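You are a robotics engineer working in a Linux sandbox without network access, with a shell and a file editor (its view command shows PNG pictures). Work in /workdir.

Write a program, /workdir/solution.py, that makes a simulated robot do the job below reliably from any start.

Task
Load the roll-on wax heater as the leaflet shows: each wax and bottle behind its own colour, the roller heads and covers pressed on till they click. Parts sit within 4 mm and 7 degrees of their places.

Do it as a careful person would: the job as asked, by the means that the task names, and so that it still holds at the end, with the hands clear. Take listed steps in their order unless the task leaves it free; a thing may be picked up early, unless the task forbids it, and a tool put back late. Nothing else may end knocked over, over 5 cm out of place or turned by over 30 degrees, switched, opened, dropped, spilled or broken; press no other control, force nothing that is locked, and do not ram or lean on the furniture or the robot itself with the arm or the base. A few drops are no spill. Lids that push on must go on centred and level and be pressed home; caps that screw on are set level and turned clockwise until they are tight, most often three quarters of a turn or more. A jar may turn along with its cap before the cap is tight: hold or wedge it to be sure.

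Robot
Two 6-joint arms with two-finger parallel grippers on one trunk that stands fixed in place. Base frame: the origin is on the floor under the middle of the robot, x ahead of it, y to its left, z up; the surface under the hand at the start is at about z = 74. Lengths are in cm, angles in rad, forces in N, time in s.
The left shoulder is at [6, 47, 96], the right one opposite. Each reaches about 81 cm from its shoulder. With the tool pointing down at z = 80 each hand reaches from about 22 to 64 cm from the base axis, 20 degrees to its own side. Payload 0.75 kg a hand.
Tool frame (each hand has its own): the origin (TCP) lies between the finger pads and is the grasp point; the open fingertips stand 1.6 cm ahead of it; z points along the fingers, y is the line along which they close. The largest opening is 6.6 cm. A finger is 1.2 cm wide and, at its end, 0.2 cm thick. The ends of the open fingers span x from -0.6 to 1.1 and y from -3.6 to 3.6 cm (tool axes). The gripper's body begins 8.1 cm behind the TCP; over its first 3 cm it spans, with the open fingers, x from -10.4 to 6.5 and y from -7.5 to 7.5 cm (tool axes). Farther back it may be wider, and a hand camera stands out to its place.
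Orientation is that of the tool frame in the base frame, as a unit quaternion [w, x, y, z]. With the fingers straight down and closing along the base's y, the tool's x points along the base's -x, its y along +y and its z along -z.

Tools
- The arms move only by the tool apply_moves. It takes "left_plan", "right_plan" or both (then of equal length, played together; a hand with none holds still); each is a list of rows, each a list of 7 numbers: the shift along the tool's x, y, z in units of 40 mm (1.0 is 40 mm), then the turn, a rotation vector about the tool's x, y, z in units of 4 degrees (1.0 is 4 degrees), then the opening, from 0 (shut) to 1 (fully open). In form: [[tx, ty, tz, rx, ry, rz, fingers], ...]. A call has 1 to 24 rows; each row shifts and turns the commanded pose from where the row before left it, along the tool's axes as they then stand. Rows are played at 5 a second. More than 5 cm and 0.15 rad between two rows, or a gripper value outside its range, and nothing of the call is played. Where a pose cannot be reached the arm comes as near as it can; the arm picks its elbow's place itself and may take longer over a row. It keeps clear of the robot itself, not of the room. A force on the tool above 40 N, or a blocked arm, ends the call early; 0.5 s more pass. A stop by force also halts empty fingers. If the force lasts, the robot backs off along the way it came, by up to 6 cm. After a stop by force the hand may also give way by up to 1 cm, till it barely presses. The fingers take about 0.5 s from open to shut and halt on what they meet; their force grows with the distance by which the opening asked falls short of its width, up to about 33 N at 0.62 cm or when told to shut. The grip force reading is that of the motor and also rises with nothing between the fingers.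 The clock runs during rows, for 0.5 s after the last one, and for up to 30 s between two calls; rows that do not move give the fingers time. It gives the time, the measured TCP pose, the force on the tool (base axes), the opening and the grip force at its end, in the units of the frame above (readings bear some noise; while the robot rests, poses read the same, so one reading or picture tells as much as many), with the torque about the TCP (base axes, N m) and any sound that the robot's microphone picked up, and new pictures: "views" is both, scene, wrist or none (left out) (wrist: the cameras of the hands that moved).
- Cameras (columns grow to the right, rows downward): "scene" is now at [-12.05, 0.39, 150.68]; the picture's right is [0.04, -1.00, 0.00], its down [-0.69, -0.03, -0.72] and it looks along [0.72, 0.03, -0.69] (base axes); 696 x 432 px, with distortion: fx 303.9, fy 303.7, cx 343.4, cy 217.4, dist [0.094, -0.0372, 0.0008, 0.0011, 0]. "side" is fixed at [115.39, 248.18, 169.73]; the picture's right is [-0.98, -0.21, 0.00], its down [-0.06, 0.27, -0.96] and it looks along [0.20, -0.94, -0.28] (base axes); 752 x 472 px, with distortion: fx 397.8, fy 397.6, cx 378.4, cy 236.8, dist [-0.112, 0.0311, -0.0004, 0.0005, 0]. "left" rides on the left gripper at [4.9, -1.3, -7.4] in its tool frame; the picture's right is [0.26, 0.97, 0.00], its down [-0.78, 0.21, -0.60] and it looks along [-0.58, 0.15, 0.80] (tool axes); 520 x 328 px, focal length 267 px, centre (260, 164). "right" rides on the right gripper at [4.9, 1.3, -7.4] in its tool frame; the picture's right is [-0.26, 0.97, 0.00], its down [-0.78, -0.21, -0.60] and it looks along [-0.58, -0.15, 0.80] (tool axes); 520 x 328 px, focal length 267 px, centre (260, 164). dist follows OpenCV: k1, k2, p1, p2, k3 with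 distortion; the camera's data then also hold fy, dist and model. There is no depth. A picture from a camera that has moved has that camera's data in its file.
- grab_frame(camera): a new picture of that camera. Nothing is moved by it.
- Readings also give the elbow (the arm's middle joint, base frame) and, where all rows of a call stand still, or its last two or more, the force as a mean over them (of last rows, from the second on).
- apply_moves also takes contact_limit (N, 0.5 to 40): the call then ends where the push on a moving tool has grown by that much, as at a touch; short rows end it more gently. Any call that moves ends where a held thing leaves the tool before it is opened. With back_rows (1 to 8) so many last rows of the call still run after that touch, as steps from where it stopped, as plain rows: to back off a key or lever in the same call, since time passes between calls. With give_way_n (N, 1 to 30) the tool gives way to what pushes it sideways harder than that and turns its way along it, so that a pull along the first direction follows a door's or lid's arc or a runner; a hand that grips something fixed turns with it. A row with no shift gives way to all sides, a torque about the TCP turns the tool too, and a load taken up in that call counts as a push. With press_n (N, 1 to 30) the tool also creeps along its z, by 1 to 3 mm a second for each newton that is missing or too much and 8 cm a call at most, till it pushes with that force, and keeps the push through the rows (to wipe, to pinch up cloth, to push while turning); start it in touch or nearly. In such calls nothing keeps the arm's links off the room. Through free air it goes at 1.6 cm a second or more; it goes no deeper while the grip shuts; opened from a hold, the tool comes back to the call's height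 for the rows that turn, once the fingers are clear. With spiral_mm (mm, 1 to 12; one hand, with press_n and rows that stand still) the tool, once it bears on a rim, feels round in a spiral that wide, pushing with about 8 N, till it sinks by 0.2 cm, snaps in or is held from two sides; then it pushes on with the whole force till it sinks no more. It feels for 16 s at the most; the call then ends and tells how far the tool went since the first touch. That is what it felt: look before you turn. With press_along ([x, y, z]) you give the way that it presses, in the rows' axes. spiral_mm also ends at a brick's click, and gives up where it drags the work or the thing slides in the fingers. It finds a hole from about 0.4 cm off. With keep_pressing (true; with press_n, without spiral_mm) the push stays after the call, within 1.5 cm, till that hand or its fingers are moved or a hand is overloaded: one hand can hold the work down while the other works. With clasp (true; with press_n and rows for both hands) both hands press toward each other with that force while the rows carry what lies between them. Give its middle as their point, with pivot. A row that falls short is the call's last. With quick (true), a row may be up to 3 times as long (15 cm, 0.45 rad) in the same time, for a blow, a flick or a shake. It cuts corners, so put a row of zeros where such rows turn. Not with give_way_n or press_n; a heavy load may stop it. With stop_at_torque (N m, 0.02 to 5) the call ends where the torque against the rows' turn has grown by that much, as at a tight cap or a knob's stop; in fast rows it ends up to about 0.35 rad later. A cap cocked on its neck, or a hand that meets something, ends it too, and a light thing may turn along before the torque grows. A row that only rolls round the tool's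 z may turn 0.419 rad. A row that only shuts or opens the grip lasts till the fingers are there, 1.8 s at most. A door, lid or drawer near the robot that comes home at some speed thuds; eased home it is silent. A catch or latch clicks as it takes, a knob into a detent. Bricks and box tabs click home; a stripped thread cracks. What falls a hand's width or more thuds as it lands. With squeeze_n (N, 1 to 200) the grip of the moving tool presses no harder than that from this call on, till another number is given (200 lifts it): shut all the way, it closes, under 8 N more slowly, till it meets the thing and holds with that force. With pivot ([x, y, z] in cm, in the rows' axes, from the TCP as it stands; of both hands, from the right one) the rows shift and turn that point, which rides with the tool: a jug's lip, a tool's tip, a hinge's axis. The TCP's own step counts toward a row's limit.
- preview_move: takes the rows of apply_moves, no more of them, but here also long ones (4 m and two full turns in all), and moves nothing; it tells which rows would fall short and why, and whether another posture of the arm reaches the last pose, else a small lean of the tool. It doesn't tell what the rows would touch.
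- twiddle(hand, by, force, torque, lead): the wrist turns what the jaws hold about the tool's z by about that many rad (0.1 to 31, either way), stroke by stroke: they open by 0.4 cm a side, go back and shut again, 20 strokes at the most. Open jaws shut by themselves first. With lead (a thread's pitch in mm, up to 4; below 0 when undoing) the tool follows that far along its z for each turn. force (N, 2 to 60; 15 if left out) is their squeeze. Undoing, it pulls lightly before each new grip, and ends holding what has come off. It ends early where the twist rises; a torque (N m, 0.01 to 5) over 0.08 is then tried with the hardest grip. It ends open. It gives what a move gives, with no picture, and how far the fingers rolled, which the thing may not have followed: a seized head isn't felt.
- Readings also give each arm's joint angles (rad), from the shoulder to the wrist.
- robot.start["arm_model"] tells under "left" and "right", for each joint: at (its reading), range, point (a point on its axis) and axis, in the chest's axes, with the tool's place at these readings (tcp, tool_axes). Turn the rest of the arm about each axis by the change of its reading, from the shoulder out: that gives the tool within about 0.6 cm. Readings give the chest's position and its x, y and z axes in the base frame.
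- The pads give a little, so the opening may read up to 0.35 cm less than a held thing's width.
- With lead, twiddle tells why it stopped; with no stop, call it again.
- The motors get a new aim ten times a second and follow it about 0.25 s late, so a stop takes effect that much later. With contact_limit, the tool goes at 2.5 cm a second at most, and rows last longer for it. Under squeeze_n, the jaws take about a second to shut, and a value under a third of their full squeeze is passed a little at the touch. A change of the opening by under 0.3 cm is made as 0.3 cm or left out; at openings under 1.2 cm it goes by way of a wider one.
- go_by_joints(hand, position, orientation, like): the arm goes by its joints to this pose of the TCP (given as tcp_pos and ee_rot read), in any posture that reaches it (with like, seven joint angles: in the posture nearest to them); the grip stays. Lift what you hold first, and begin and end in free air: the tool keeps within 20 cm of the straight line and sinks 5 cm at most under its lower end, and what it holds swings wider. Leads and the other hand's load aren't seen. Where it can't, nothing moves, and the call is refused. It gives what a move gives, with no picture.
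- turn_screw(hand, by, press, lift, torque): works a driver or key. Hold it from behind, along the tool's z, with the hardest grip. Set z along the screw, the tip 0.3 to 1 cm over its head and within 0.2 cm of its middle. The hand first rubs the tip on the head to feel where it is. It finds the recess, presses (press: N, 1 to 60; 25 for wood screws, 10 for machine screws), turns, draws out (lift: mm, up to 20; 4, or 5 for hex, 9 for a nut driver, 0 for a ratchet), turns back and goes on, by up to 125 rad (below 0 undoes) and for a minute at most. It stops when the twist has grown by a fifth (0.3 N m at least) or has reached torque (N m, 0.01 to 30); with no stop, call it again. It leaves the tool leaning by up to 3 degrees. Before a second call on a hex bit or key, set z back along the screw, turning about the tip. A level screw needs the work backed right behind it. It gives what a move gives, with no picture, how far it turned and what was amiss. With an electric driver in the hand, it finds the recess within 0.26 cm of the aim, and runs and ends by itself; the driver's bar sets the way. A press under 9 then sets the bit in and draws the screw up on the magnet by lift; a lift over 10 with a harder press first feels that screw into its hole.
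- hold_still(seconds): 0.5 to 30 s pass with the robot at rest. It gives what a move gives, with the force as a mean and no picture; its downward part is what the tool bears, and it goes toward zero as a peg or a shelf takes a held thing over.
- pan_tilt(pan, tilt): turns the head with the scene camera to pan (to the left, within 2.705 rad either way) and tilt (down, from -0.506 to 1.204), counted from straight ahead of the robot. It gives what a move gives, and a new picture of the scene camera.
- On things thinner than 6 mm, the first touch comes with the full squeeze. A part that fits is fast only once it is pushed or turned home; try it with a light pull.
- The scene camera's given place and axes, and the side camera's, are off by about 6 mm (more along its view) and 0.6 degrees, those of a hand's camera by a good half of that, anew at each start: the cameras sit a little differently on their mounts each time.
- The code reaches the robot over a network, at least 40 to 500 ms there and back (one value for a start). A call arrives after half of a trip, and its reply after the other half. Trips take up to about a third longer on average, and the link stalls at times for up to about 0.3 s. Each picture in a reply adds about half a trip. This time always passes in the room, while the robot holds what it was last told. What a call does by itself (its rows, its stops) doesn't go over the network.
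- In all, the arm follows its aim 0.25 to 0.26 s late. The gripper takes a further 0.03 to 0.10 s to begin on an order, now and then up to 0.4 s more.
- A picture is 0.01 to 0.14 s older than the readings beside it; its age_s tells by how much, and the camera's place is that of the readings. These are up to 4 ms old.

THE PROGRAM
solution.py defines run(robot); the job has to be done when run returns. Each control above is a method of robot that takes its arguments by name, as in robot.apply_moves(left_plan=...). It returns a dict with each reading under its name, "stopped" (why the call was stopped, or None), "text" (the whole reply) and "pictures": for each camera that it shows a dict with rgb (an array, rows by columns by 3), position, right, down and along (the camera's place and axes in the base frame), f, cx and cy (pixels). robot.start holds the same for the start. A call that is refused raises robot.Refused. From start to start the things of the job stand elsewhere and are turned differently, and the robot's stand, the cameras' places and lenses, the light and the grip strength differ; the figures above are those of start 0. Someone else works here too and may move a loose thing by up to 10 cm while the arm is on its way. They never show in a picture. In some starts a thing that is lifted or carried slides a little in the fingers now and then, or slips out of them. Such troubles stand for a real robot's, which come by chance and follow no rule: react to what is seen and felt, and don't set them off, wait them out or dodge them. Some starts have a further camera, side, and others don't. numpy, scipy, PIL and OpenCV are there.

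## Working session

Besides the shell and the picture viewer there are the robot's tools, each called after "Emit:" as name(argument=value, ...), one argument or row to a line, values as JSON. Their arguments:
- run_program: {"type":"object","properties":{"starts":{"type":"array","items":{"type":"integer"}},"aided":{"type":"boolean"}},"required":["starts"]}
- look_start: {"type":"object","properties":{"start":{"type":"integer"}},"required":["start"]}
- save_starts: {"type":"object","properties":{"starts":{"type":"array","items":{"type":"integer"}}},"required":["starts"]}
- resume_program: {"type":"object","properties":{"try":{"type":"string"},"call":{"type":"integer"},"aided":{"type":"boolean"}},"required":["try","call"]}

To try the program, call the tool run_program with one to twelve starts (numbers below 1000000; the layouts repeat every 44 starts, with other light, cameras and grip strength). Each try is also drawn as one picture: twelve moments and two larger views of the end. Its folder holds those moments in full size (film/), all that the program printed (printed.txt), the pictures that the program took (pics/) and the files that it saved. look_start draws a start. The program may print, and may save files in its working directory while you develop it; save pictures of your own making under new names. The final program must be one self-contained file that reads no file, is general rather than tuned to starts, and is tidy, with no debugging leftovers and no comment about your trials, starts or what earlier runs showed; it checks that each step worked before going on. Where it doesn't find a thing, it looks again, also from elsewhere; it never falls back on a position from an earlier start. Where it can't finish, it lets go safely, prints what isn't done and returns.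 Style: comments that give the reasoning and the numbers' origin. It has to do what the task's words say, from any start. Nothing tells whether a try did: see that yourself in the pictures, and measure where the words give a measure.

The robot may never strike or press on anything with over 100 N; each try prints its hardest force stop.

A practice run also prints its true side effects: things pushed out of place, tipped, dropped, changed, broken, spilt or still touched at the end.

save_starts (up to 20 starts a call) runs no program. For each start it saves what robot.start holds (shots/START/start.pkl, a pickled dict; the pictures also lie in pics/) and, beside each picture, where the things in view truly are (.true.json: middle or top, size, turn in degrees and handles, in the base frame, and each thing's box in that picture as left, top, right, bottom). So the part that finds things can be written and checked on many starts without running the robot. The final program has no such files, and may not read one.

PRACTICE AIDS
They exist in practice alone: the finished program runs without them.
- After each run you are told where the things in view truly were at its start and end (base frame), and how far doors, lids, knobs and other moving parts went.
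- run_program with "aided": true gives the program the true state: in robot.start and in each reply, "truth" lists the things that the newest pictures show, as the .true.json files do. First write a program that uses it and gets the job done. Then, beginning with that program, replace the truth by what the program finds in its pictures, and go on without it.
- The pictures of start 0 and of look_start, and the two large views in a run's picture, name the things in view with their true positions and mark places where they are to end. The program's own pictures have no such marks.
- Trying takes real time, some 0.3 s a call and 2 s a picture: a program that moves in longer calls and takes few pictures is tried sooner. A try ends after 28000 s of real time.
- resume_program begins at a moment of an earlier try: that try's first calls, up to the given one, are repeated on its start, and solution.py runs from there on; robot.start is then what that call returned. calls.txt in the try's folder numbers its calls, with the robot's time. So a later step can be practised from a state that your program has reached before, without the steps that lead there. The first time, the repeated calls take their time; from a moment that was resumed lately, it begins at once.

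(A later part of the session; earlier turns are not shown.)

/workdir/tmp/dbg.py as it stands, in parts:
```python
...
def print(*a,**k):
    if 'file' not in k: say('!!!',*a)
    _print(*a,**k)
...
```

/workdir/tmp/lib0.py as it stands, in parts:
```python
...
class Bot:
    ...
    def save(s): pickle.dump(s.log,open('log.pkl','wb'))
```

Emit:
run_program(
  starts=[6025,6103,6207,6311,6415,6519],
)

```text
start 6025: the program ran to its end; ended at 1461 s after 556 calls; force stops 0; side effects: none; picture: runs/053_start6025/film.png
truly, at the start (base frame, cm): wax heater dock middle [59.7, -8.0, 75.7], turned -92.0 degrees; wax hand piece middle [56.1, 31.7, 78.7], turned -94.0 degrees; honey wax cartridge middle [63.0, -44.0, 79.7], turned -85.0 degrees; wax hand piece middle [63.0, 31.7, 78.7], turned -91.0 degrees; rose wax cartridge middle [69.9, -44.0, 79.7], turned -89.0 degrees; wax hand piece middle [69.9, 31.7, 78.7], turned -88.0 degrees; aloe wax cartridge middle [56.1, -44.0, 79.7], turned -93.0 degrees; wax cleanser bottle middle [49.2, 32.0, 79.2], turned -100.0 degrees; wax oil bottle middle [49.2, -44.3, 79.2], turned -80.0 degrees; roller head middle [49.2, -33.3, 75.8], turned -95.0 degrees; heater cover middle [49.2, 21.0, 77.4], turned -86.0 degrees; roller head middle [56.1, -33.3, 75.8], turned -89.0 degrees; heater cover middle [56.1, 21.0, 77.4], turned -91.0 degrees; roller head middle [63.0, -33.3, 75.8], turned -83.0 degrees; heater cover middle [63.0, 21.0, 77.4], turned -96.0 degrees
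truly, at the end (base frame, cm): wax heater dock middle [28.0, -1.5, 75.7], turned -92.0 degrees; wax hand piece middle [29.0, 6.5, 79.6], turned 88.0 degrees; honey wax cartridge middle [29.0, 6.5, 81.2], turned 88.0 degrees; wax hand piece middle [28.8, -1.6, 79.6], turned -92.0 degrees; rose wax cartridge middle [28.8, -1.6, 81.2], turned 88.0 degrees; wax hand piece middle [28.6, -9.6, 79.6], turned 88.0 degrees; aloe wax cartridge middle [28.6, -9.6, 81.2], turned -92.0 degrees; wax cleanser bottle middle [29.1, 13.0, 80.2], turned 10.0 degrees; wax oil bottle middle [28.4, -16.1, 80.2], turned -171.0 degrees; roller head middle [28.6, -9.6, 87.1], turned -93.0 degrees; heater cover middle [28.6, -9.6, 86.2], turned 88.0 degrees; roller head middle [28.8, -1.6, 87.2], turned -92.0 degrees; heater cover middle [28.8, -1.6, 86.2], turned -92.0 degrees; roller head middle [28.9, 6.6, 87.2], turned -93.0 degrees; heater cover middle [29.0, 6.5, 86.2], turned 88.0 degrees; wax tray middle [59.5, -38.5, 74.6], turned -90.0 degrees
sliding the dock: the dock is not where it was
aloe hand piece: the hand piece cannot be brought to its seat in this grip
The wax heater is loaded.

start 6103: the program ran to its end; ended at 1343 s after 499 calls; force stops 0; side effects: none; picture: runs/053_start6103/film.png
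truly, at the start (base frame, cm): wax heater dock middle [56.0, 3.8, 75.7], turned -85.0 degrees; wax hand piece middle [56.6, 41.9, 78.7], turned -96.0 degrees; honey wax cartridge middle [63.0, -34.0, 79.7], turned -85.0 degrees; wax hand piece middle [63.5, 41.7, 78.7], turned -93.0 degrees; rose wax cartridge middle [69.9, -34.0, 79.7], turned -89.0 degrees; wax hand piece middle [70.4, 41.4, 78.7], turned -90.0 degrees; aloe wax cartridge middle [56.1, -34.0, 79.7], turned -93.0 degrees; wax cleanser bottle middle [49.7, 42.4, 79.2], turned -102.0 degrees; wax oil bottle middle [49.2, -34.3, 79.2], turned -80.0 degrees; roller head middle [49.2, -23.3, 75.8], turned -95.0 degrees; heater cover middle [49.4, 31.4, 77.4], turned -88.0 degrees; roller head middle [56.1, -23.3, 75.8], turned -89.0 degrees; heater cover middle [56.3, 31.2, 77.4], turned -93.0 degrees; roller head middle [63.0, -23.3, 75.8], turned -83.0 degrees; heater cover middle [63.2, 31.0, 77.4], turned -98.0 degrees; wax tray middle [59.5, -28.5, 74.6], turned -90.0 degrees
truly, at the end (base frame, cm): wax heater dock middle [27.7, 0.8, 75.7], turned -89.0 degrees; wax hand piece middle [28.4, 8.9, 79.6], turned 91.0 degrees; honey wax cartridge middle [28.4, 8.8, 81.2], turned -89.0 degrees; wax hand piece middle [28.5, 0.8, 79.6], turned 91.0 degrees; rose wax cartridge middle [28.5, 0.7, 81.2], turned -89.0 degrees; wax hand piece middle [28.5, -7.2, 79.6], turned 91.0 degrees; aloe wax cartridge middle [28.5, -7.2, 81.2], turned -89.0 degrees; wax cleanser bottle middle [28.4, 15.5, 80.2], turned -5.0 degrees; wax oil bottle middle [28.7, -13.8, 80.2], turned 175.0 degrees; roller head middle [28.5, -7.2, 87.1], turned -89.0 degrees; heater cover middle [28.5, -7.2, 86.2], turned -89.0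 degrees; roller head middle [28.5, 0.7, 87.1], turned -89.0 degrees; heater cover middle [28.5, 0.8, 86.2], turned -89.0 degrees; roller head middle [28.4, 8.9, 87.2], turned -88.0 degrees; heater cover middle [28.4, 8.9, 86.2], turned -88.0 degrees
The wax heater is loaded.

start 6207: the program ran to its end; ended at 1431 s after 485 calls; force stops 0; side effects: none; picture: runs/053_start6207/film.png
truly, at the start (base frame, cm): wax heater dock middle [48.7, -1.6, 75.7], turned 113.0 degrees; wax hand piece middle [48.7, 36.3, 78.7], turned -91.0 degrees; honey wax cartridge middle [58.0, -39.0, 79.7], turned -85.0 degrees; wax hand piece middle [55.6, 36.7, 78.7], turned -88.0 degrees; rose wax cartridge middle [64.9, -39.0, 79.7], turned -89.0 degrees; wax hand piece middle [62.5, 37.0, 78.7], turned -85.0 degrees; aloe wax cartridge middle [51.1, -39.0, 79.7], turned -93.0 degrees; wax cleanser bottle middle [41.8, 36.2, 79.2], turned -97.0 degrees; wax oil bottle middle [44.2, -39.3, 79.2], turned -80.0 degrees; roller head middle [44.2, -28.3, 75.8], turned -95.0 degrees; heater cover middle [42.4, 25.2, 77.4], turned -83.0 degrees; roller head middle [51.1, -28.3, 75.8], turned -89.0 degrees; heater cover middle [49.3, 25.6, 77.4], turned -88.0 degrees; roller head middle [58.0, -28.3, 75.8], turned -83.0 degrees; heater cover middle [56.2, 26.0, 77.4], turned -93.0 degrees; wax tray middle [54.5, -33.5, 74.6], turned -90.0 degrees
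truly, at the end (base frame, cm): wax heater dock middle [27.8, 0.0, 75.7], turned -92.0 degrees; wax hand piece middle [28.8, 8.0, 79.6], turned -91.0 degrees; honey wax cartridge middle [28.8, 8.0, 81.2], turned 89.0 degrees; wax hand piece middle [28.7, -0.1, 79.6], turned -91.0 degrees; rose wax cartridge middle [28.7, -0.1, 81.2], turned -91.0 degrees; wax hand piece middle [28.4, -8.0, 79.6], turned -91.0 degrees; aloe wax cartridge middle [28.4, -8.0, 81.2], turned -92.0 degrees; wax cleanser bottle middle [29.1, 14.7, 80.2], turned 12.0 degrees; wax oil bottle middle [28.3, -14.6, 80.2], turned 170.0 degrees; roller head middle [28.4, -8.0, 87.1], turned -92.0 degrees; heater cover middle [28.4, -8.0, 86.2], turned -91.0 degrees; roller head middle [28.7, -0.1, 87.1], turned -92.0 degrees; heater cover middle [28.7, -0.1, 86.2], turned -91.0 degrees; roller head middle [28.8, 8.0, 87.1], turned 89.0 degrees; heater cover middle [28.8, 8.0, 86.2], turned -91.0 degrees; heater tray middle [52.4, 31.3, 74.6], turned -87.0 degrees
rose roller head: a part is no longer where it was
The wax heater is loaded.

start 6311: the program ran to its end; ended at 1251 s after 483 calls; force stops 0; side effects: none; picture: runs/053_start6311/film.png
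truly, at the start (base frame, cm): wax heater dock middle [50.2, -5.4, 75.7], turned 128.0 degrees; wax hand piece middle [48.6, 32.3, 78.7], turned -100.0 degrees; honey wax cartridge middle [58.0, -44.0, 79.7], turned -85.0 degrees; wax hand piece middle [55.4, 31.6, 78.7], turned -97.0 degrees; rose wax cartridge middle [64.9, -44.0, 79.7], turned -89.0 degrees; wax hand piece middle [62.3, 30.8, 78.7], turned -94.0 degrees; aloe wax cartridge middle [51.1, -44.0, 79.7], turned -93.0 degrees; wax cleanser bottle middle [41.8, 33.4, 79.2], turned -106.0 degrees; wax oil bottle middle [44.2, -44.3, 79.2], turned -80.0 degrees; roller head middle [44.2, -33.3, 75.8], turned -95.0 degrees; heater cover middle [40.5, 22.5, 77.4], turned -92.0 degrees; roller head middle [51.1, -33.3, 75.8], turned -89.0 degrees; heater cover middle [47.4, 21.7, 77.4], turned -97.0 degrees; roller head middle [58.0, -33.3, 75.8], turned -83.0 degrees; heater cover middle [54.2, 20.9, 77.4], turned -102.0 degrees; heater tray middle [51.4, 26.8, 74.6], turned -96.0 degrees
truly, at the end (base frame, cm): wax heater dock middle [28.4, -1.0, 75.7], turned -91.0 degrees; wax hand piece middle [29.3, 6.9, 79.6], turned 89.0 degrees; honey wax cartridge middle [29.3, 6.9, 81.2], turned -91.0 degrees; wax hand piece middle [29.2, -1.0, 79.6], turned -91.0 degrees; rose wax cartridge middle [29.2, -1.1, 81.2], turned -91.0 degrees; wax hand piece middle [29.1, -9.0, 79.6], turned 89.0 degrees; aloe wax cartridge middle [29.1, -9.0, 81.2], turned -91.0 degrees; wax cleanser bottle middle [29.3, 13.6, 80.2], turned 0.0 degrees; wax oil bottle middle [28.9, -15.7, 80.2], turned -173.0 degrees; roller head middle [29.1, -9.0, 87.1], turned -91.0 degrees; heater cover middle [29.1, -9.0, 86.2], turned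 89.0 degrees; roller head middle [29.2, -1.1, 87.1], turned -91.0 degrees; heater cover middle [29.2, -1.0, 86.2], turned -91.0 degrees; roller head middle [29.3, 6.9, 87.2], turned 89.0 degrees; heater cover middle [29.3, 6.9, 86.2], turned -92.0 degrees; wax tray middle [54.5, -38.5, 74.6], turned -90.0 degrees
aloe hand piece: a part is no longer where it was
The wax heater is loaded.

start 6415: the program ran to its end; ended at 1369 s after 533 calls; force stops 0; side effects: none; picture: runs/053_start6415/film.png
truly, at the start (base frame, cm): wax heater dock middle [48.8, 0.5, 75.7], turned 161.0 degrees; wax hand piece middle [51.1, 41.7, 78.7], turned -94.0 degrees; honey wax cartridge middle [58.0, -34.0, 79.7], turned -85.0 degrees; wax hand piece middle [58.0, 41.7, 78.7], turned -91.0 degrees; rose wax cartridge middle [64.9, -34.0, 79.7], turned -89.0 degrees; wax hand piece middle [64.9, 41.7, 78.7], turned -88.0 degrees; aloe wax cartridge middle [51.1, -34.0, 79.7], turned -93.0 degrees; wax cleanser bottle middle [44.2, 42.0, 79.2], turned -100.0 degrees; wax oil bottle middle [44.2, -34.3, 79.2], turned -80.0 degrees; roller head middle [44.2, -23.3, 75.8], turned -95.0 degrees; heater cover middle [44.2, 31.0, 77.4], turned -86.0 degrees; roller head middle [51.1, -23.3, 75.8], turned -89.0 degrees; heater cover middle [51.1, 31.0, 77.4], turned -91.0 degrees; roller head middle [58.0, -23.3, 75.8], turned -83.0 degrees; heater cover middle [58.0, 31.0, 77.4], turned -96.0 degrees; heater tray middle [54.5, 36.5, 74.6], turned -90.0 degrees
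truly, at the end (base frame, cm): wax heater dock middle [27.6, 0.4, 75.7], turned -90.0 degrees; wax hand piece middle [28.3, 8.4, 79.6], turned -90.0 degrees; honey wax cartridge middle [28.3, 8.4, 81.2], turned 90.0 degrees; wax hand piece middle [28.4, 0.4, 79.6], turned 90.0 degrees; rose wax cartridge middle [28.4, 0.3, 81.2], turned 90.0 degrees; wax hand piece middle [28.5, -7.6, 79.6], turned -90.0 degrees; aloe wax cartridge middle [28.5, -7.7, 81.2], turned -91.0 degrees; wax cleanser bottle middle [28.2, 14.9, 80.2], turned -27.0 degrees; wax oil bottle middle [28.6, -14.3, 80.2], turned 154.0 degrees; roller head middle [28.5, -7.7, 87.1], turned -91.0 degrees; heater cover middle [28.5, -7.6, 86.2], turned -90.0 degrees; roller head middle [28.4, 0.3, 87.1], turned -90.0 degrees; heater cover middle [28.4, 0.4, 86.2], turned -90.0 degrees; roller head middle [28.3, 8.4, 87.1], turned -90.0 degrees; heater cover middle [28.3, 8.4, 86.2], turned -89.0 degrees; heater tray middle [54.5, 36.5, 74.6], turned -90.0 degrees
rose cartridge: the right arm: stopped in row 4 (right hand): the held thing left the tool
The wax heater is loaded.

start 6519: the program ran to its end; ended at 1693 s after 572 calls; force stops 0; side effects: none; picture: runs/053_start6519/film.png
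truly, at the start (base frame, cm): wax heater dock middle [51.1, 8.6, 75.7], turned -165.0 degrees; wax hand piece middle [49.2, 41.2, 78.7], turned -91.0 degrees; honey wax cartridge middle [58.0, -34.0, 79.7], turned -85.0 degrees; wax hand piece middle [56.1, 41.6, 78.7], turned -88.0 degrees; rose wax cartridge middle [64.9, -34.0, 79.7], turned -89.0 degrees; wax hand piece middle [63.0, 42.0, 78.7], turned -85.0 degrees; aloe wax cartridge middle [51.1, -34.0, 79.7], turned -93.0 degrees; wax cleanser bottle middle [42.3, 41.1, 79.2], turned -97.0 degrees; wax oil bottle middle [44.2, -34.3, 79.2], turned -80.0 degrees; roller head middle [44.2, -23.3, 75.8], turned -95.0 degrees; heater cover middle [42.9, 30.2, 77.4], turned -83.0 degrees; roller head middle [51.1, -23.3, 75.8], turned -89.0 degrees; heater cover middle [49.8, 30.5, 77.4], turned -88.0 degrees; roller head middle [58.0, -23.3, 75.8], turned -83.0 degrees; heater cover middle [56.7, 30.9, 77.4], turned -93.0 degrees; heater tray middle [52.9, 36.2, 74.6], turned -87.0 degrees
truly, at the end (base frame, cm): wax heater dock middle [27.6, 0.5, 75.7], turned -89.0 degrees; wax hand piece middle [28.3, 8.5, 79.6], turned 91.0 degrees; honey wax cartridge middle [28.4, 8.4, 81.2], turned 91.0 degrees; wax hand piece middle [28.4, 0.4, 79.6], turned -89.0 degrees; rose wax cartridge middle [28.3, 0.3, 81.2], turned -89.0 degrees; wax hand piece middle [28.5, -7.5, 79.6], turned 91.0 degrees; aloe wax cartridge middle [28.5, -7.5, 81.2], turned -89.0 degrees; wax cleanser bottle middle [28.2, 15.1, 80.2], turned 1.0 degrees; wax oil bottle middle [28.7, -14.1, 80.2], turned 154.0 degrees; roller head middle [28.5, -7.5, 87.2], turned -89.0 degrees; heater cover middle [28.5, -7.5, 86.2], turned -89.0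 degrees; roller head middle [28.3, 0.3, 87.1], turned -89.0 degrees; heater cover middle [28.4, 0.4, 86.2], turned -90.0 degrees; roller head middle [28.3, 8.4, 87.2], turned -89.0 degrees; heater cover middle [28.3, 8.5, 86.2], turned -89.0 degrees; heater tray middle [52.9, 36.2, 74.6], turned -87.0 degrees
honey hand piece: the held part is not to be seen
aloe hand piece: a part is no longer where it was
aloe hand piece: a pose is beyond the left arm's reach
honey roller head: the fingers missed the part (opening 1.3 cm)
The wax heater is loaded.
```

```bash
cd /workdir && cmp solution.py tmp/solution_053.py && ls runs | tail -8 && python3 - <<'E'
from PIL import Image
import glob
fs=sorted(glob.glob('runs/053_*/film.png'))
print(fs)
import os
ims=[]
for f in fs:
    d=os.path.dirname(f); last=sorted(glob.glob(d+'/film/*.png'))[-1]
    im=Image.open(last).convert('RGB'); print(last,im.size)
    w,h=im.size
    ims.append(im.crop((int(w*.2),int(h*.05),int(w*.8),int(h*.75))).resize((630,456),Image.LANCZOS))
W=Image.new('RGB',(630*3,456*2))
for i,im in enumerate(ims): W.paste(im,(630*(i%3),456*(i//3)))
W.save('tmp/ends053.png')
E
```

```text
052_start33
052_start41
053_start6025
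053_start6103
053_start6207
053_start6311
053_start6415
053_start6519
['runs/053_start6025/film.png', 'runs/053_start6103/film.png', 'runs/053_start6207/film.png', 'runs/053_start6311/film.png', 'runs/053_start6415/film.png', 'runs/053_start6519/film.png']
runs/053_start6025/film/11_1461s.png (640, 400)
runs/053_start6103/film/11_1343s.png (640, 400)
runs/053_start6207/film/11_1431s.png (640, 400)
runs/053_start6311/film/11_1251s.png (640, 400)
runs/053_start6415/film/11_1369s.png (640, 400)
runs/053_start6519/film/11_1693s.png (640, 400)
```

View /workdir/tmp/ends053.png

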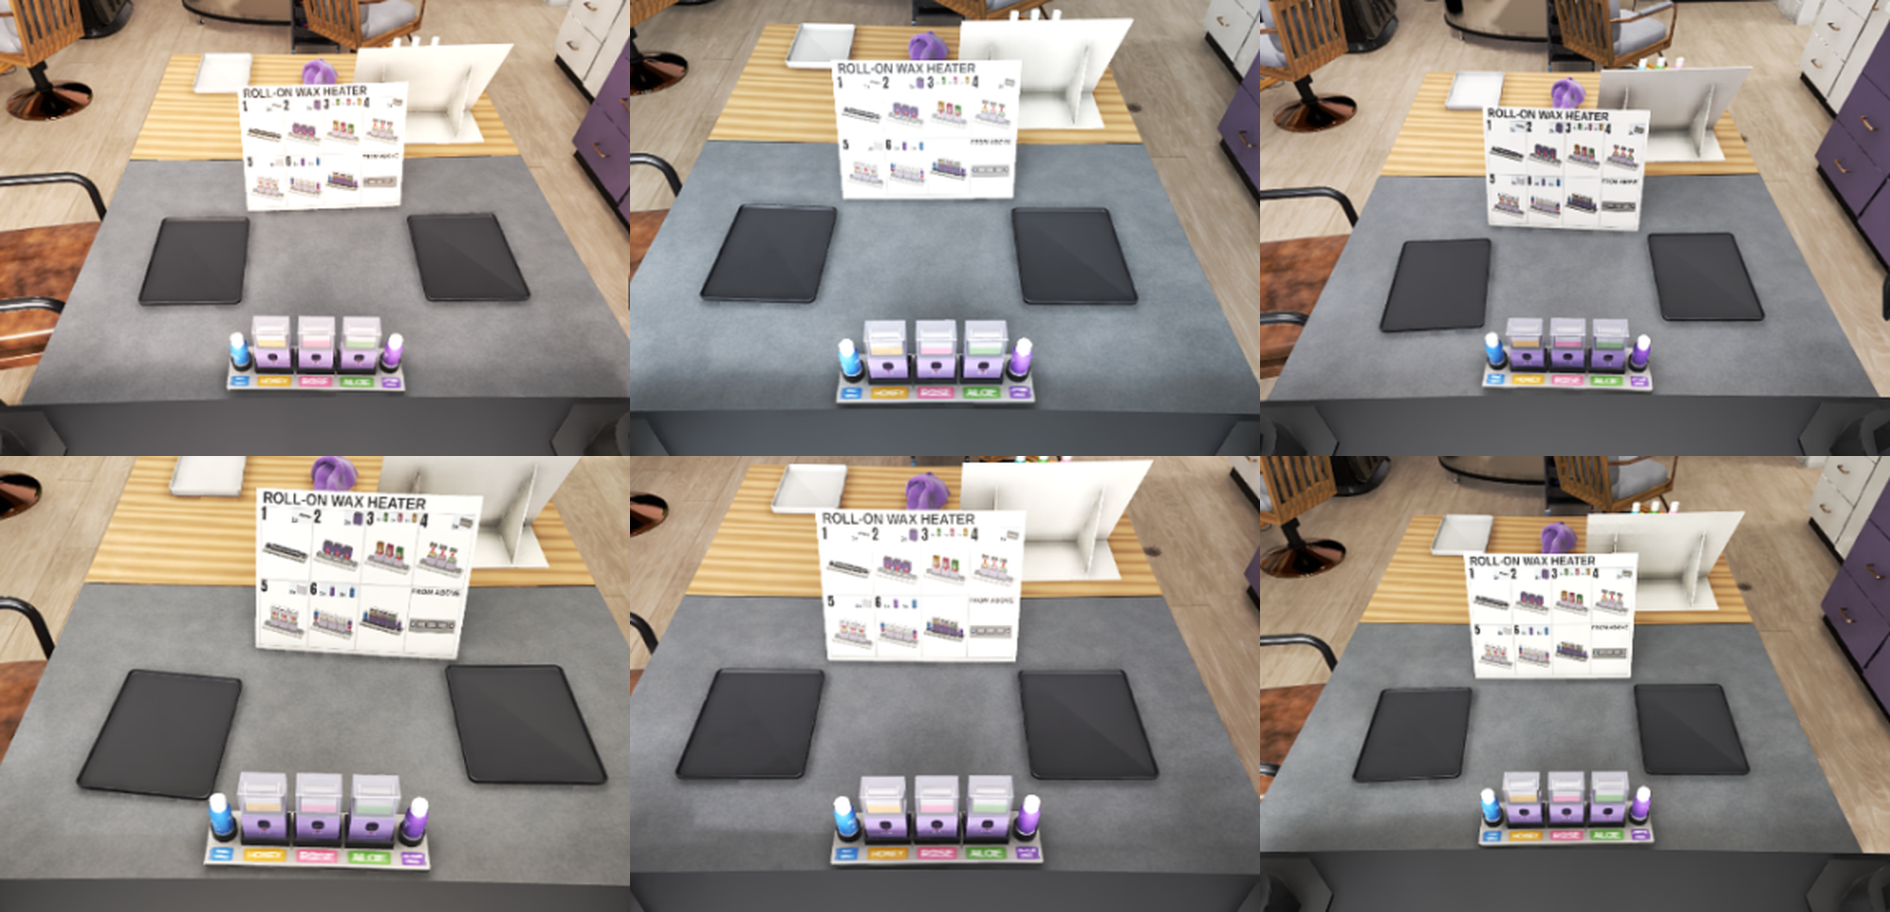

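Emit:
run_program(
  starts=[7001,7112,7236,7334,7449,7560],
)

```text
start 7001: the program ran to its end; ended at 1296 s after 534 calls; force stops 0; side effects: none; picture: runs/054_start7001/film.png
truly, at the start (base frame, cm): wax heater dock middle [53.7, -0.2, 75.7], turned -141.0 degrees; wax hand piece middle [55.2, 37.0, 78.7], turned -93.0 degrees; honey wax cartridge middle [61.8, -39.1, 79.7], turned -87.0 degrees; wax hand piece middle [62.1, 37.1, 78.7], turned -90.0 degrees; rose wax cartridge middle [68.7, -39.3, 79.7], turned -91.0 degrees; wax hand piece middle [69.0, 37.2, 78.7], turned -87.0 degrees; aloe wax cartridge middle [54.9, -38.8, 79.7], turned -95.0 degrees; wax cleanser bottle middle [48.3, 37.3, 79.2], turned -99.0 degrees; wax oil bottle middle [48.0, -38.9, 79.2], turned -82.0 degrees; roller head middle [48.4, -27.9, 75.8], turned -97.0 degrees; heater cover middle [48.4, 26.3, 77.4], turned -85.0 degrees; roller head middle [55.3, -28.1, 75.8], turned -91.0 degrees; heater cover middle [55.3, 26.3, 77.4], turned -90.0 degrees; roller head middle [62.2, -28.4, 75.8], turned -85.0 degrees; heater cover middle [62.2, 26.4, 77.4], turned -95.0 degrees; heater tray middle [58.6, 31.9, 74.6], turned -89.0 degrees
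truly, at the end (base frame, cm): wax heater dock middle [27.4, -0.1, 75.7], turned -91.0 degrees; wax hand piece middle [28.3, 7.9, 79.6], turned 90.0 degrees; honey wax cartridge middle [28.3, 7.8, 81.2], turned -90.0 degrees; wax hand piece middle [28.3, -0.1, 79.6], turned 89.0 degrees; rose wax cartridge middle [28.3, -0.1, 81.2], turned 89.0 degrees; wax hand piece middle [28.2, -8.1, 79.6], turned -90.0 degrees; aloe wax cartridge middle [28.2, -8.1, 81.2], turned -90.0 degrees; wax cleanser bottle middle [28.4, 14.6, 80.2], turned 0.0 degrees; wax oil bottle middle [28.1, -14.8, 80.2], turned -157.0 degrees; roller head middle [28.3, -8.1, 87.1], turned -91.0 degrees; heater cover middle [28.2, -8.1, 86.2], turned 90.0 degrees; roller head middle [28.3, -0.1, 87.1], turned -91.0 degrees; heater cover middle [28.3, -0.1, 86.2], turned -91.0 degrees; roller head middle [28.3, 7.9, 87.2], turned -89.0 degrees; heater cover middle [28.3, 7.9, 86.2], turned 89.0 degrees
The wax heater is loaded.

start 7112: the program ran to its end; ended at 1415 s after 508 calls; force stops 0; side effects: none; picture: runs/054_start7112/film.png
truly, at the start (base frame, cm): wax heater dock middle [53.2, -3.7, 75.7], turned 139.0 degrees; wax hand piece middle [51.1, 31.7, 78.7], turned -94.0 degrees; honey wax cartridge middle [58.0, -44.0, 79.7], turned -85.0 degrees; wax hand piece middle [58.0, 31.7, 78.7], turned -91.0 degrees; rose wax cartridge middle [64.9, -44.0, 79.7], turned -89.0 degrees; wax hand piece middle [64.9, 31.7, 78.7], turned -88.0 degrees; aloe wax cartridge middle [51.1, -44.0, 79.7], turned -93.0 degrees; wax cleanser bottle middle [44.2, 32.0, 79.2], turned -100.0 degrees; wax oil bottle middle [44.2, -44.3, 79.2], turned -80.0 degrees; roller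 head middle [44.2, -33.3, 75.8], turned -95.0 degrees; heater cover middle [44.2, 21.0, 77.4], turned -86.0 degrees; roller head middle [51.1, -33.3, 75.8], turned -89.0 degrees; heater cover middle [51.1, 21.0, 77.4], turned -91.0 degrees; roller head middle [58.0, -33.3, 75.8], turned -83.0 degrees; heater cover middle [58.0, 21.0, 77.4], turned -96.0 degrees; wax tray middle [54.5, -38.5, 74.6], turned -90.0 degrees
truly, at the end (base frame, cm): wax heater dock middle [28.5, -0.3, 75.7], turned -91.0 degrees; wax hand piece middle [29.5, 7.6, 79.6], turned 89.0 degrees; honey wax cartridge middle [29.4, 7.6, 81.2], turned -91.0 degrees; wax hand piece middle [29.4, -0.3, 79.6], turned -91.0 degrees; rose wax cartridge middle [29.4, -0.3, 81.2], turned -91.0 degrees; wax hand piece middle [29.3, -8.4, 79.6], turned -91.0 degrees; aloe wax cartridge middle [29.2, -8.4, 81.2], turned -91.0 degrees; wax cleanser bottle middle [29.5, 14.3, 80.2], turned 22.0 degrees; wax oil bottle middle [29.2, -14.9, 80.2], turned -174.0 degrees; roller head middle [29.2, -8.4, 87.1], turned -91.0 degrees; heater cover middle [29.3, -8.4, 86.2], turned -91.0 degrees; roller head middle [29.4, -0.3, 87.1], turned -90.0 degrees; heater cover middle [29.4, -0.3, 86.2], turned -92.0 degrees; roller head middle [29.4, 7.6, 87.1], turned -91.0 degrees; heater cover middle [29.5, 7.6, 86.2], turned -91.0 degrees; wax tray middle [54.5, -38.5, 74.6], turned -90.0 degrees
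The wax heater is loaded.

start 7236: the program ran to its end; ended at 1307 s after 479 calls; force stops 0; side effects: none; picture: runs/054_start7236/film.png
truly, at the start (base frame, cm): wax heater dock middle [51.5, -7.5, 75.7], turned 160.0 degrees; wax hand piece middle [48.7, 31.7, 78.7], turned -93.0 degrees; honey wax cartridge middle [55.3, -43.6, 79.7], turned -93.0 degrees; wax hand piece middle [55.6, 31.8, 78.7], turned -90.0 degrees; rose wax cartridge middle [62.1, -44.6, 79.7], turned -97.0 degrees; wax hand piece middle [62.5, 31.9, 78.7], turned -87.0 degrees; aloe wax cartridge middle [48.5, -42.7, 79.7], turned -101.0 degrees; wax cleanser bottle middle [41.7, 31.9, 79.2], turned -99.0 degrees; wax oil bottle middle [41.6, -42.1, 79.2], turned -88.0 degrees; roller head middle [43.1, -31.2, 75.8], turned -103.0 degrees; heater cover middle [41.9, 20.9, 77.4], turned -85.0 degrees; roller head middle [49.9, -32.1, 75.8], turned -97.0 degrees; heater cover middle [48.8, 21.0, 77.4], turned -90.0 degrees; roller head middle [56.8, -33.0, 75.8], turned -91.0 degrees; heater cover middle [55.7, 21.1, 77.4], turned -95.0 degrees; heater tray middle [52.1, 26.5, 74.6], turned -89.0 degrees
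truly, at the end (base frame, cm): wax heater dock middle [28.4, 0.7, 75.7], turned -94.0 degrees; wax hand piece middle [29.8, 8.6, 79.6], turned 86.0 degrees; honey wax cartridge middle [29.8, 8.6, 81.2], turned 86.0 degrees; wax hand piece middle [29.2, 0.6, 79.6], turned -94.0 degrees; rose wax cartridge middle [29.2, 0.5, 81.2], turned -94.0 degrees; wax hand piece middle [28.6, -7.3, 79.6], turned -94.0 degrees; aloe wax cartridge middle [28.5, -7.4, 81.2], turned -94.0 degrees; wax cleanser bottle middle [30.3, 15.2, 80.2], turned 21.0 degrees; wax oil bottle middle [28.1, -14.0, 80.2], turned 12.0 degrees; roller head middle [28.5, -7.4, 87.1], turned -95.0 degrees; heater cover middle [28.6, -7.3, 86.2], turned -94.0 degrees; roller head middle [29.2, 0.5, 87.1], turned -95.0 degrees; heater cover middle [29.2, 0.6, 86.2], turned -94.0 degrees; roller head middle [29.9, 8.6, 87.1], turned 85.0 degrees; heater cover middle [29.8, 8.6, 86.2], turned 86.0 degrees; wax tray middle [52.6, -37.7, 74.6], turned -98.0 degrees
The wax heater is loaded.

start 7334: the program ran to its end; ended at 1471 s after 535 calls; force stops 0; side effects: none; picture: runs/054_start7334/film.png
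truly, at the start (base frame, cm): wax heater dock middle [53.3, 0.7, 75.7], turned -140.0 degrees; wax hand piece middle [56.1, 36.7, 78.7], turned -94.0 degrees; honey wax cartridge middle [57.2, -38.7, 79.7], turned -94.0 degrees; wax hand piece middle [63.0, 36.7, 78.7], turned -91.0 degrees; rose wax cartridge middle [64.0, -39.8, 79.7], turned -98.0 degrees; wax hand piece middle [69.9, 36.7, 78.7], turned -88.0 degrees; aloe wax cartridge middle [50.4, -37.6, 79.7], turned -102.0 degrees; wax cleanser bottle middle [49.2, 37.0, 79.2], turned -100.0 degrees; wax oil bottle middle [43.5, -36.8, 79.2], turned -89.0 degrees; roller head middle [45.3, -25.9, 75.8], turned -104.0 degrees; heater cover middle [49.2, 26.0, 77.4], turned -86.0 degrees; roller head middle [52.1, -27.0, 75.8], turned -98.0 degrees; heater cover middle [56.1, 26.0, 77.4], turned -91.0 degrees; roller head middle [58.9, -28.1, 75.8], turned -92.0 degrees; heater cover middle [63.0, 26.0, 77.4], turned -96.0 degrees; wax tray middle [54.6, -32.7, 74.6], turned -99.0 degrees
truly, at the end (base frame, cm): wax heater dock middle [27.5, 0.5, 75.7], turned -91.0 degrees; wax hand piece middle [28.5, 8.5, 79.6], turned 88.0 degrees; honey wax cartridge middle [28.5, 8.4, 81.2], turned 88.0 degrees; wax hand piece middle [28.4, 0.5, 79.6], turned 88.0 degrees; rose wax cartridge middle [28.3, 0.4, 81.2], turned -92.0 degrees; wax hand piece middle [28.1, -7.5, 79.6], turned -91.0 degrees; aloe wax cartridge middle [28.1, -7.6, 81.2], turned -91.0 degrees; wax cleanser bottle middle [28.6, 15.2, 80.2], turned -12.0 degrees; wax oil bottle middle [27.9, -14.1, 80.2], turned -30.0 degrees; roller head middle [28.1, -7.5, 87.2], turned -91.0 degrees; heater cover middle [28.1, -7.5, 86.2], turned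 -92.0 degrees; roller head middle [28.3, 0.4, 87.1], turned -92.0 degrees; heater cover middle [28.4, 0.5, 86.2], turned 88.0 degrees; roller head middle [28.6, 8.4, 87.1], turned -91.0 degrees; heater cover middle [28.5, 8.5, 86.2], turned 88.0 degrees; wax tray middle [54.6, -32.7, 74.6], turned -99.0 degrees
sliding the dock: the right arm: out of reach
The wax heater is loaded.

start 7449: the program ran to its end; ended at 1342 s after 472 calls; force stops 0; side effects: none; picture: runs/054_start7449/film.png
truly, at the start (base frame, cm): wax heater dock middle [53.7, -0.2, 75.7], turned -105.0 degrees; wax hand piece middle [56.1, 36.7, 78.7], turned -94.0 degrees; honey wax cartridge middle [63.0, -39.0, 79.7], turned -85.0 degrees; wax hand piece middle [63.0, 36.7, 78.7], turned -91.0 degrees; rose wax cartridge middle [69.9, -39.0, 79.7], turned -89.0 degrees; wax hand piece middle [69.9, 36.7, 78.7], turned -88.0 degrees; aloe wax cartridge middle [56.1, -39.0, 79.7], turned -93.0 degrees; wax cleanser bottle middle [49.2, 37.0, 79.2], turned -100.0 degrees; wax oil bottle middle [49.2, -39.3, 79.2], turned -80.0 degrees; roller head middle [49.2, -28.3, 75.8], turned -95.0 degrees; heater cover middle [49.2, 26.0, 77.4], turned -86.0 degrees; roller head middle [56.1, -28.3, 75.8], turned -89.0 degrees; heater cover middle [56.1, 26.0, 77.4], turned -91.0 degrees; roller head middle [63.0, -28.3, 75.8], turned -83.0 degrees; heater cover middle [63.0, 26.0, 77.4], turned -96.0 degrees; wax tray middle [59.5, -33.5, 74.6], turned -90.0 degrees
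truly, at the end (base frame, cm): wax heater dock middle [27.5, -0.3, 75.7], turned -91.0 degrees; wax hand piece middle [28.4, 7.8, 79.6], turned 89.0 degrees; honey wax cartridge middle [28.5, 7.7, 81.2], turned 89.0 degrees; wax hand piece middle [28.3, -0.3, 79.6], turned -91.0 degrees; rose wax cartridge middle [77.5, -42.5, 75.9], turned -103.0 degrees; wax hand piece middle [28.2, -8.3, 79.6], turned -91.0 degrees; aloe wax cartridge middle [28.2, -8.3, 81.2], turned 89.0 degrees; wax cleanser bottle middle [28.4, 14.3, 80.2], turned -180.0 degrees; wax oil bottle middle [28.2, -15.0, 80.2], turned -171.0 degrees; roller head middle [28.3, -8.2, 87.1], turned -91.0 degrees; heater cover middle [28.2, -8.3, 86.2], turned -91.0 degrees; roller head middle [28.5, 7.7, 87.1], turned 89.0 degrees; heater cover middle [28.4, 7.8, 86.2], turned -91.0 degrees; roller head middle [63.0, -28.3, 75.8], turned -83.0 degrees; heater cover middle [63.0, 26.0, 77.4], turned -96.0 degrees
aloe cartridge: the right arm: stopped in row 5 (right hand): the held thing left the tool
rose cartridge: the left arm: stopped in row 4 (right hand): the held thing left the tool
rose cartridge: the part has left the fingers (opening 0.0 cm)
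rose cartridge: no such part is in sight and within reach
rose cartridge: no such part is in sight and within reach
Not done: rose cartridge, rose roller head, rose cover.

start 7560: the program ran to its end; ended at 1338 s after 518 calls; force stops 0; side effects: none; picture: runs/054_start7560/film.png
truly, at the start (base frame, cm): wax heater dock middle [54.1, -0.2, 75.7], turned 126.0 degrees; wax hand piece middle [49.6, 37.0, 78.7], turned -96.0 degrees; honey wax cartridge middle [55.5, -38.8, 79.7], turned -97.0 degrees; wax hand piece middle [56.4, 36.7, 78.7], turned -93.0 degrees; rose wax cartridge middle [62.2, -40.2, 79.7], turned -101.0 degrees; wax hand piece middle [63.3, 36.5, 78.7], turned -90.0 degrees; aloe wax cartridge middle [48.7, -37.4, 79.7], turned -105.0 degrees; wax cleanser bottle middle [42.7, 37.5, 79.2], turned -102.0 degrees; wax oil bottle middle [41.9, -36.3, 79.2], turned -92.0 degrees; roller head middle [44.1, -25.5, 75.8], turned -107.0 degrees; heater cover middle [42.3, 26.5, 77.4], turned -88.0 degrees; roller head middle [50.9, -26.9, 75.8], turned -101.0 degrees; heater cover middle [49.2, 26.3, 77.4], turned -93.0 degrees; roller head middle [57.7, -28.3, 75.8], turned -95.0 degrees; heater cover middle [56.1, 26.0, 77.4], turned -98.0 degrees; wax tray middle [53.2, -32.7, 74.6], turned -102.0 degrees
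truly, at the end (base frame, cm): wax heater dock middle [28.0, -1.6, 75.7], turned -91.0 degrees; wax hand piece middle [29.0, 6.3, 79.6], turned 89.0 degrees; honey wax cartridge middle [29.0, 6.3, 81.2], turned 89.0 degrees; wax hand piece middle [28.8, -1.6, 79.6], turned 89.0 degrees; rose wax cartridge middle [28.7, -1.7, 81.2], turned -91.0 degrees; wax hand piece middle [28.5, -9.5, 79.6], turned -91.0 degrees; aloe wax cartridge middle [28.6, -9.6, 81.2], turned -91.0 degrees; wax cleanser bottle middle [29.2, 13.0, 80.2], turned -1.0 degrees; wax oil bottle middle [28.4, -16.3, 80.2], turned 169.0 degrees; roller head middle [28.6, -9.6, 87.2], turned -92.0 degrees; heater cover middle [28.5, -9.5, 86.2], turned -91.0 degrees; roller head middle [28.7, -1.7, 87.2], turned -92.0 degrees; heater cover middle [28.8, -1.6, 86.2], turned -92.0 degrees; roller head middle [29.0, 6.3, 87.1], turned -93.0 degrees; heater cover middle [29.0, 6.3, 86.2], turned -91.0 degrees; wax tray middle [53.1, -33.0, 74.6], turned -101.0 degrees
The wax heater is loaded.
```

View /workdir/runs/054_start7449/film.png

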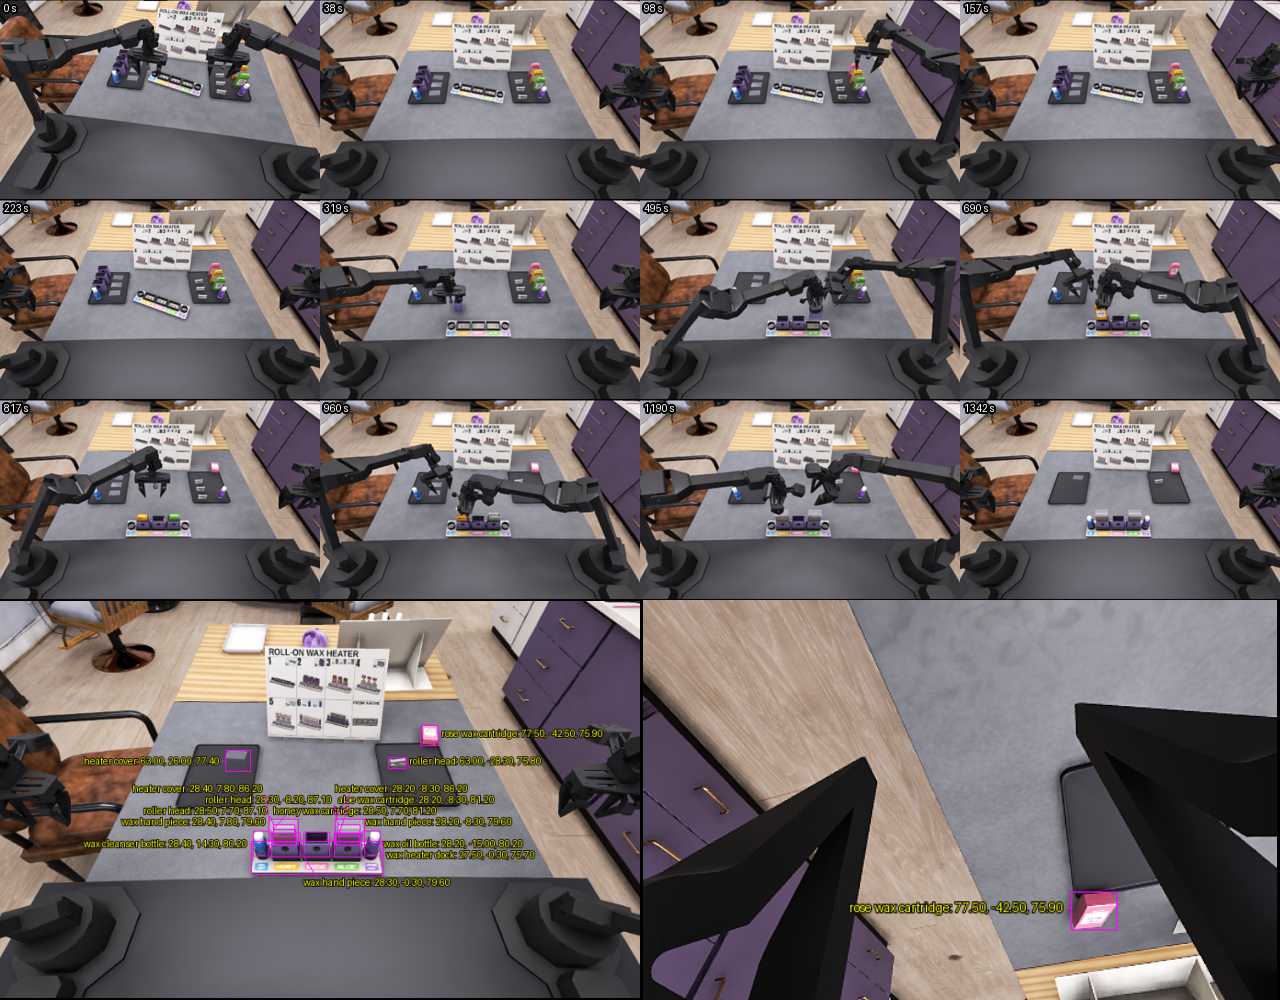

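```bash
cd /workdir && cat > tmp/ends.py <<'E'
from PIL import Image
import glob,os,sys
fs=sorted(glob.glob('runs/%s_*/film.png'%sys.argv[1]))
ims=[]
for f in fs:
    d=os.path.dirname(f); last=sorted(glob.glob(d+'/film/*.png'))[-1]
    im=Image.open(last).convert('RGB'); print(last)
    w,h=im.size
    ims.append(im.crop((int(w*.2),int(h*.05),int(w*.8),int(h*.75))).resize((480,348),Image.LANCZOS))
W=Image.new('RGB',(480*3,348*((len(ims)+2)//3)))
for i,im in enumerate(ims): W.paste(im,(480*(i%3),348*(i//3)))
W.save('tmp/ends.png')
E
python3 tmp/ends.py 054; ls runs/054_start7449; ls runs/054_start7449/pics | grep png | tr '\n' ' ' | cut -c1-3500; cat runs/054_start7449/pics/$(ls runs/054_start7449/pics | grep json | head -1)
```

```text
runs/054_start7001/film/11_1296s.png
runs/054_start7112/film/11_1415s.png
runs/054_start7236/film/11_1307s.png
runs/054_start7334/film/11_1471s.png
runs/054_start7449/film/11_1342s.png
runs/054_start7560/film/11_1338s.png
calls.txt
film
film.png
pics
printed.txt
solution.py
000_left.png 000_right.png 000_scene.png 000_side.png 004_scene.png 005_left.png 007_left.png 008_left.png 010_left.png 014_right.png 015_right.png 017_right.png 018_right.png 022_left.png 023_left.png 025_left.png 027_left.png 030_right.png 032_right.png 033_right.png 035_right.png 038_left.png 039_left.png 041_left.png 042_left.png 044_left.png 047_right.png 048_right.png 050_right.png 051_right.png 052_right.png 055_left.png 056_left.png 058_left.png 061_right.png 062_right.png 063_right.png 066_right.png 067_right.png 079_scene.png 080_right.png 081_right.png 094_scene.png 095_left.png 096_left.png 098_left.png 110_left.png 111_left.png 113_left.png 114_left.png 115_left.png 122_right.png 124_right.png 131_right.png 139_right.png 141_right.png 142_left.png 143_left.png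 144_left.png 153_right.png 156_right.png 162_right.png 170_right.png 172_right.png 173_left.png 174_left.png 175_left.png 184_right.png 186_right.png 193_right.png 202_right.png 204_right.png 206_right.png 207_right.png 217_right.png 218_right.png 219_right.png 220_right.png 222_right.png 229_left.png 231_left.png 238_left.png 251_left.png 253_left.png 255_right.png 256_right.png 265_left.png 267_left.png 274_left.png 290_left.png 293_left.png 295_right.png 296_right.png 311_scene.png 312_left.png 314_right.png 315_right.png 316_right.png 317_right.png 319_left.png 322_right.png 323_right.png 324_right.png 325_right.png 326_right.png 327_right.png 328_right.png 329_right.png 331_right.png 332_right.png 339_left.png 341_left.png 347_left.png 355_left.png 357_left.png 358_right.png 359_right.png 360_right.png 367_left.png 369_left.png 376_left.png 384_left.png 386_left.png 387_left.png 388_left.png 398_right.png 400_right.png 401_left.png 407_right.png 409_right.png 410_left.png 414_right.png 417_right.png 418_left.png 426_right.png 428_right.png 429_left.png 430_left.png 431_left.png 439_right.png 442_right.png 443_left.png 449_right.png 451_right.png 452_left.png 456_right.png 458_right.png 459_left.png 466_right.png 469_right.png 470_left.png 471_left.png 478_right.png 480_right.png 486_right.png 493_right.png 496_right.png 497_right.png 498_right.png 505_left.png 507_left.png 513_left.png 520_left.png 523_left.png 
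{"position": [28.25, 10.99, 109.48], "right": [-0.253, 0.9674, 0.014], "down": [0.7826, 0.1962, 0.5908], "along": [0.5688, 0.1604, -0.8067], "f": 267.0, "cx": 260.0, "cy": 164.0, "age_s": 0.097}
```

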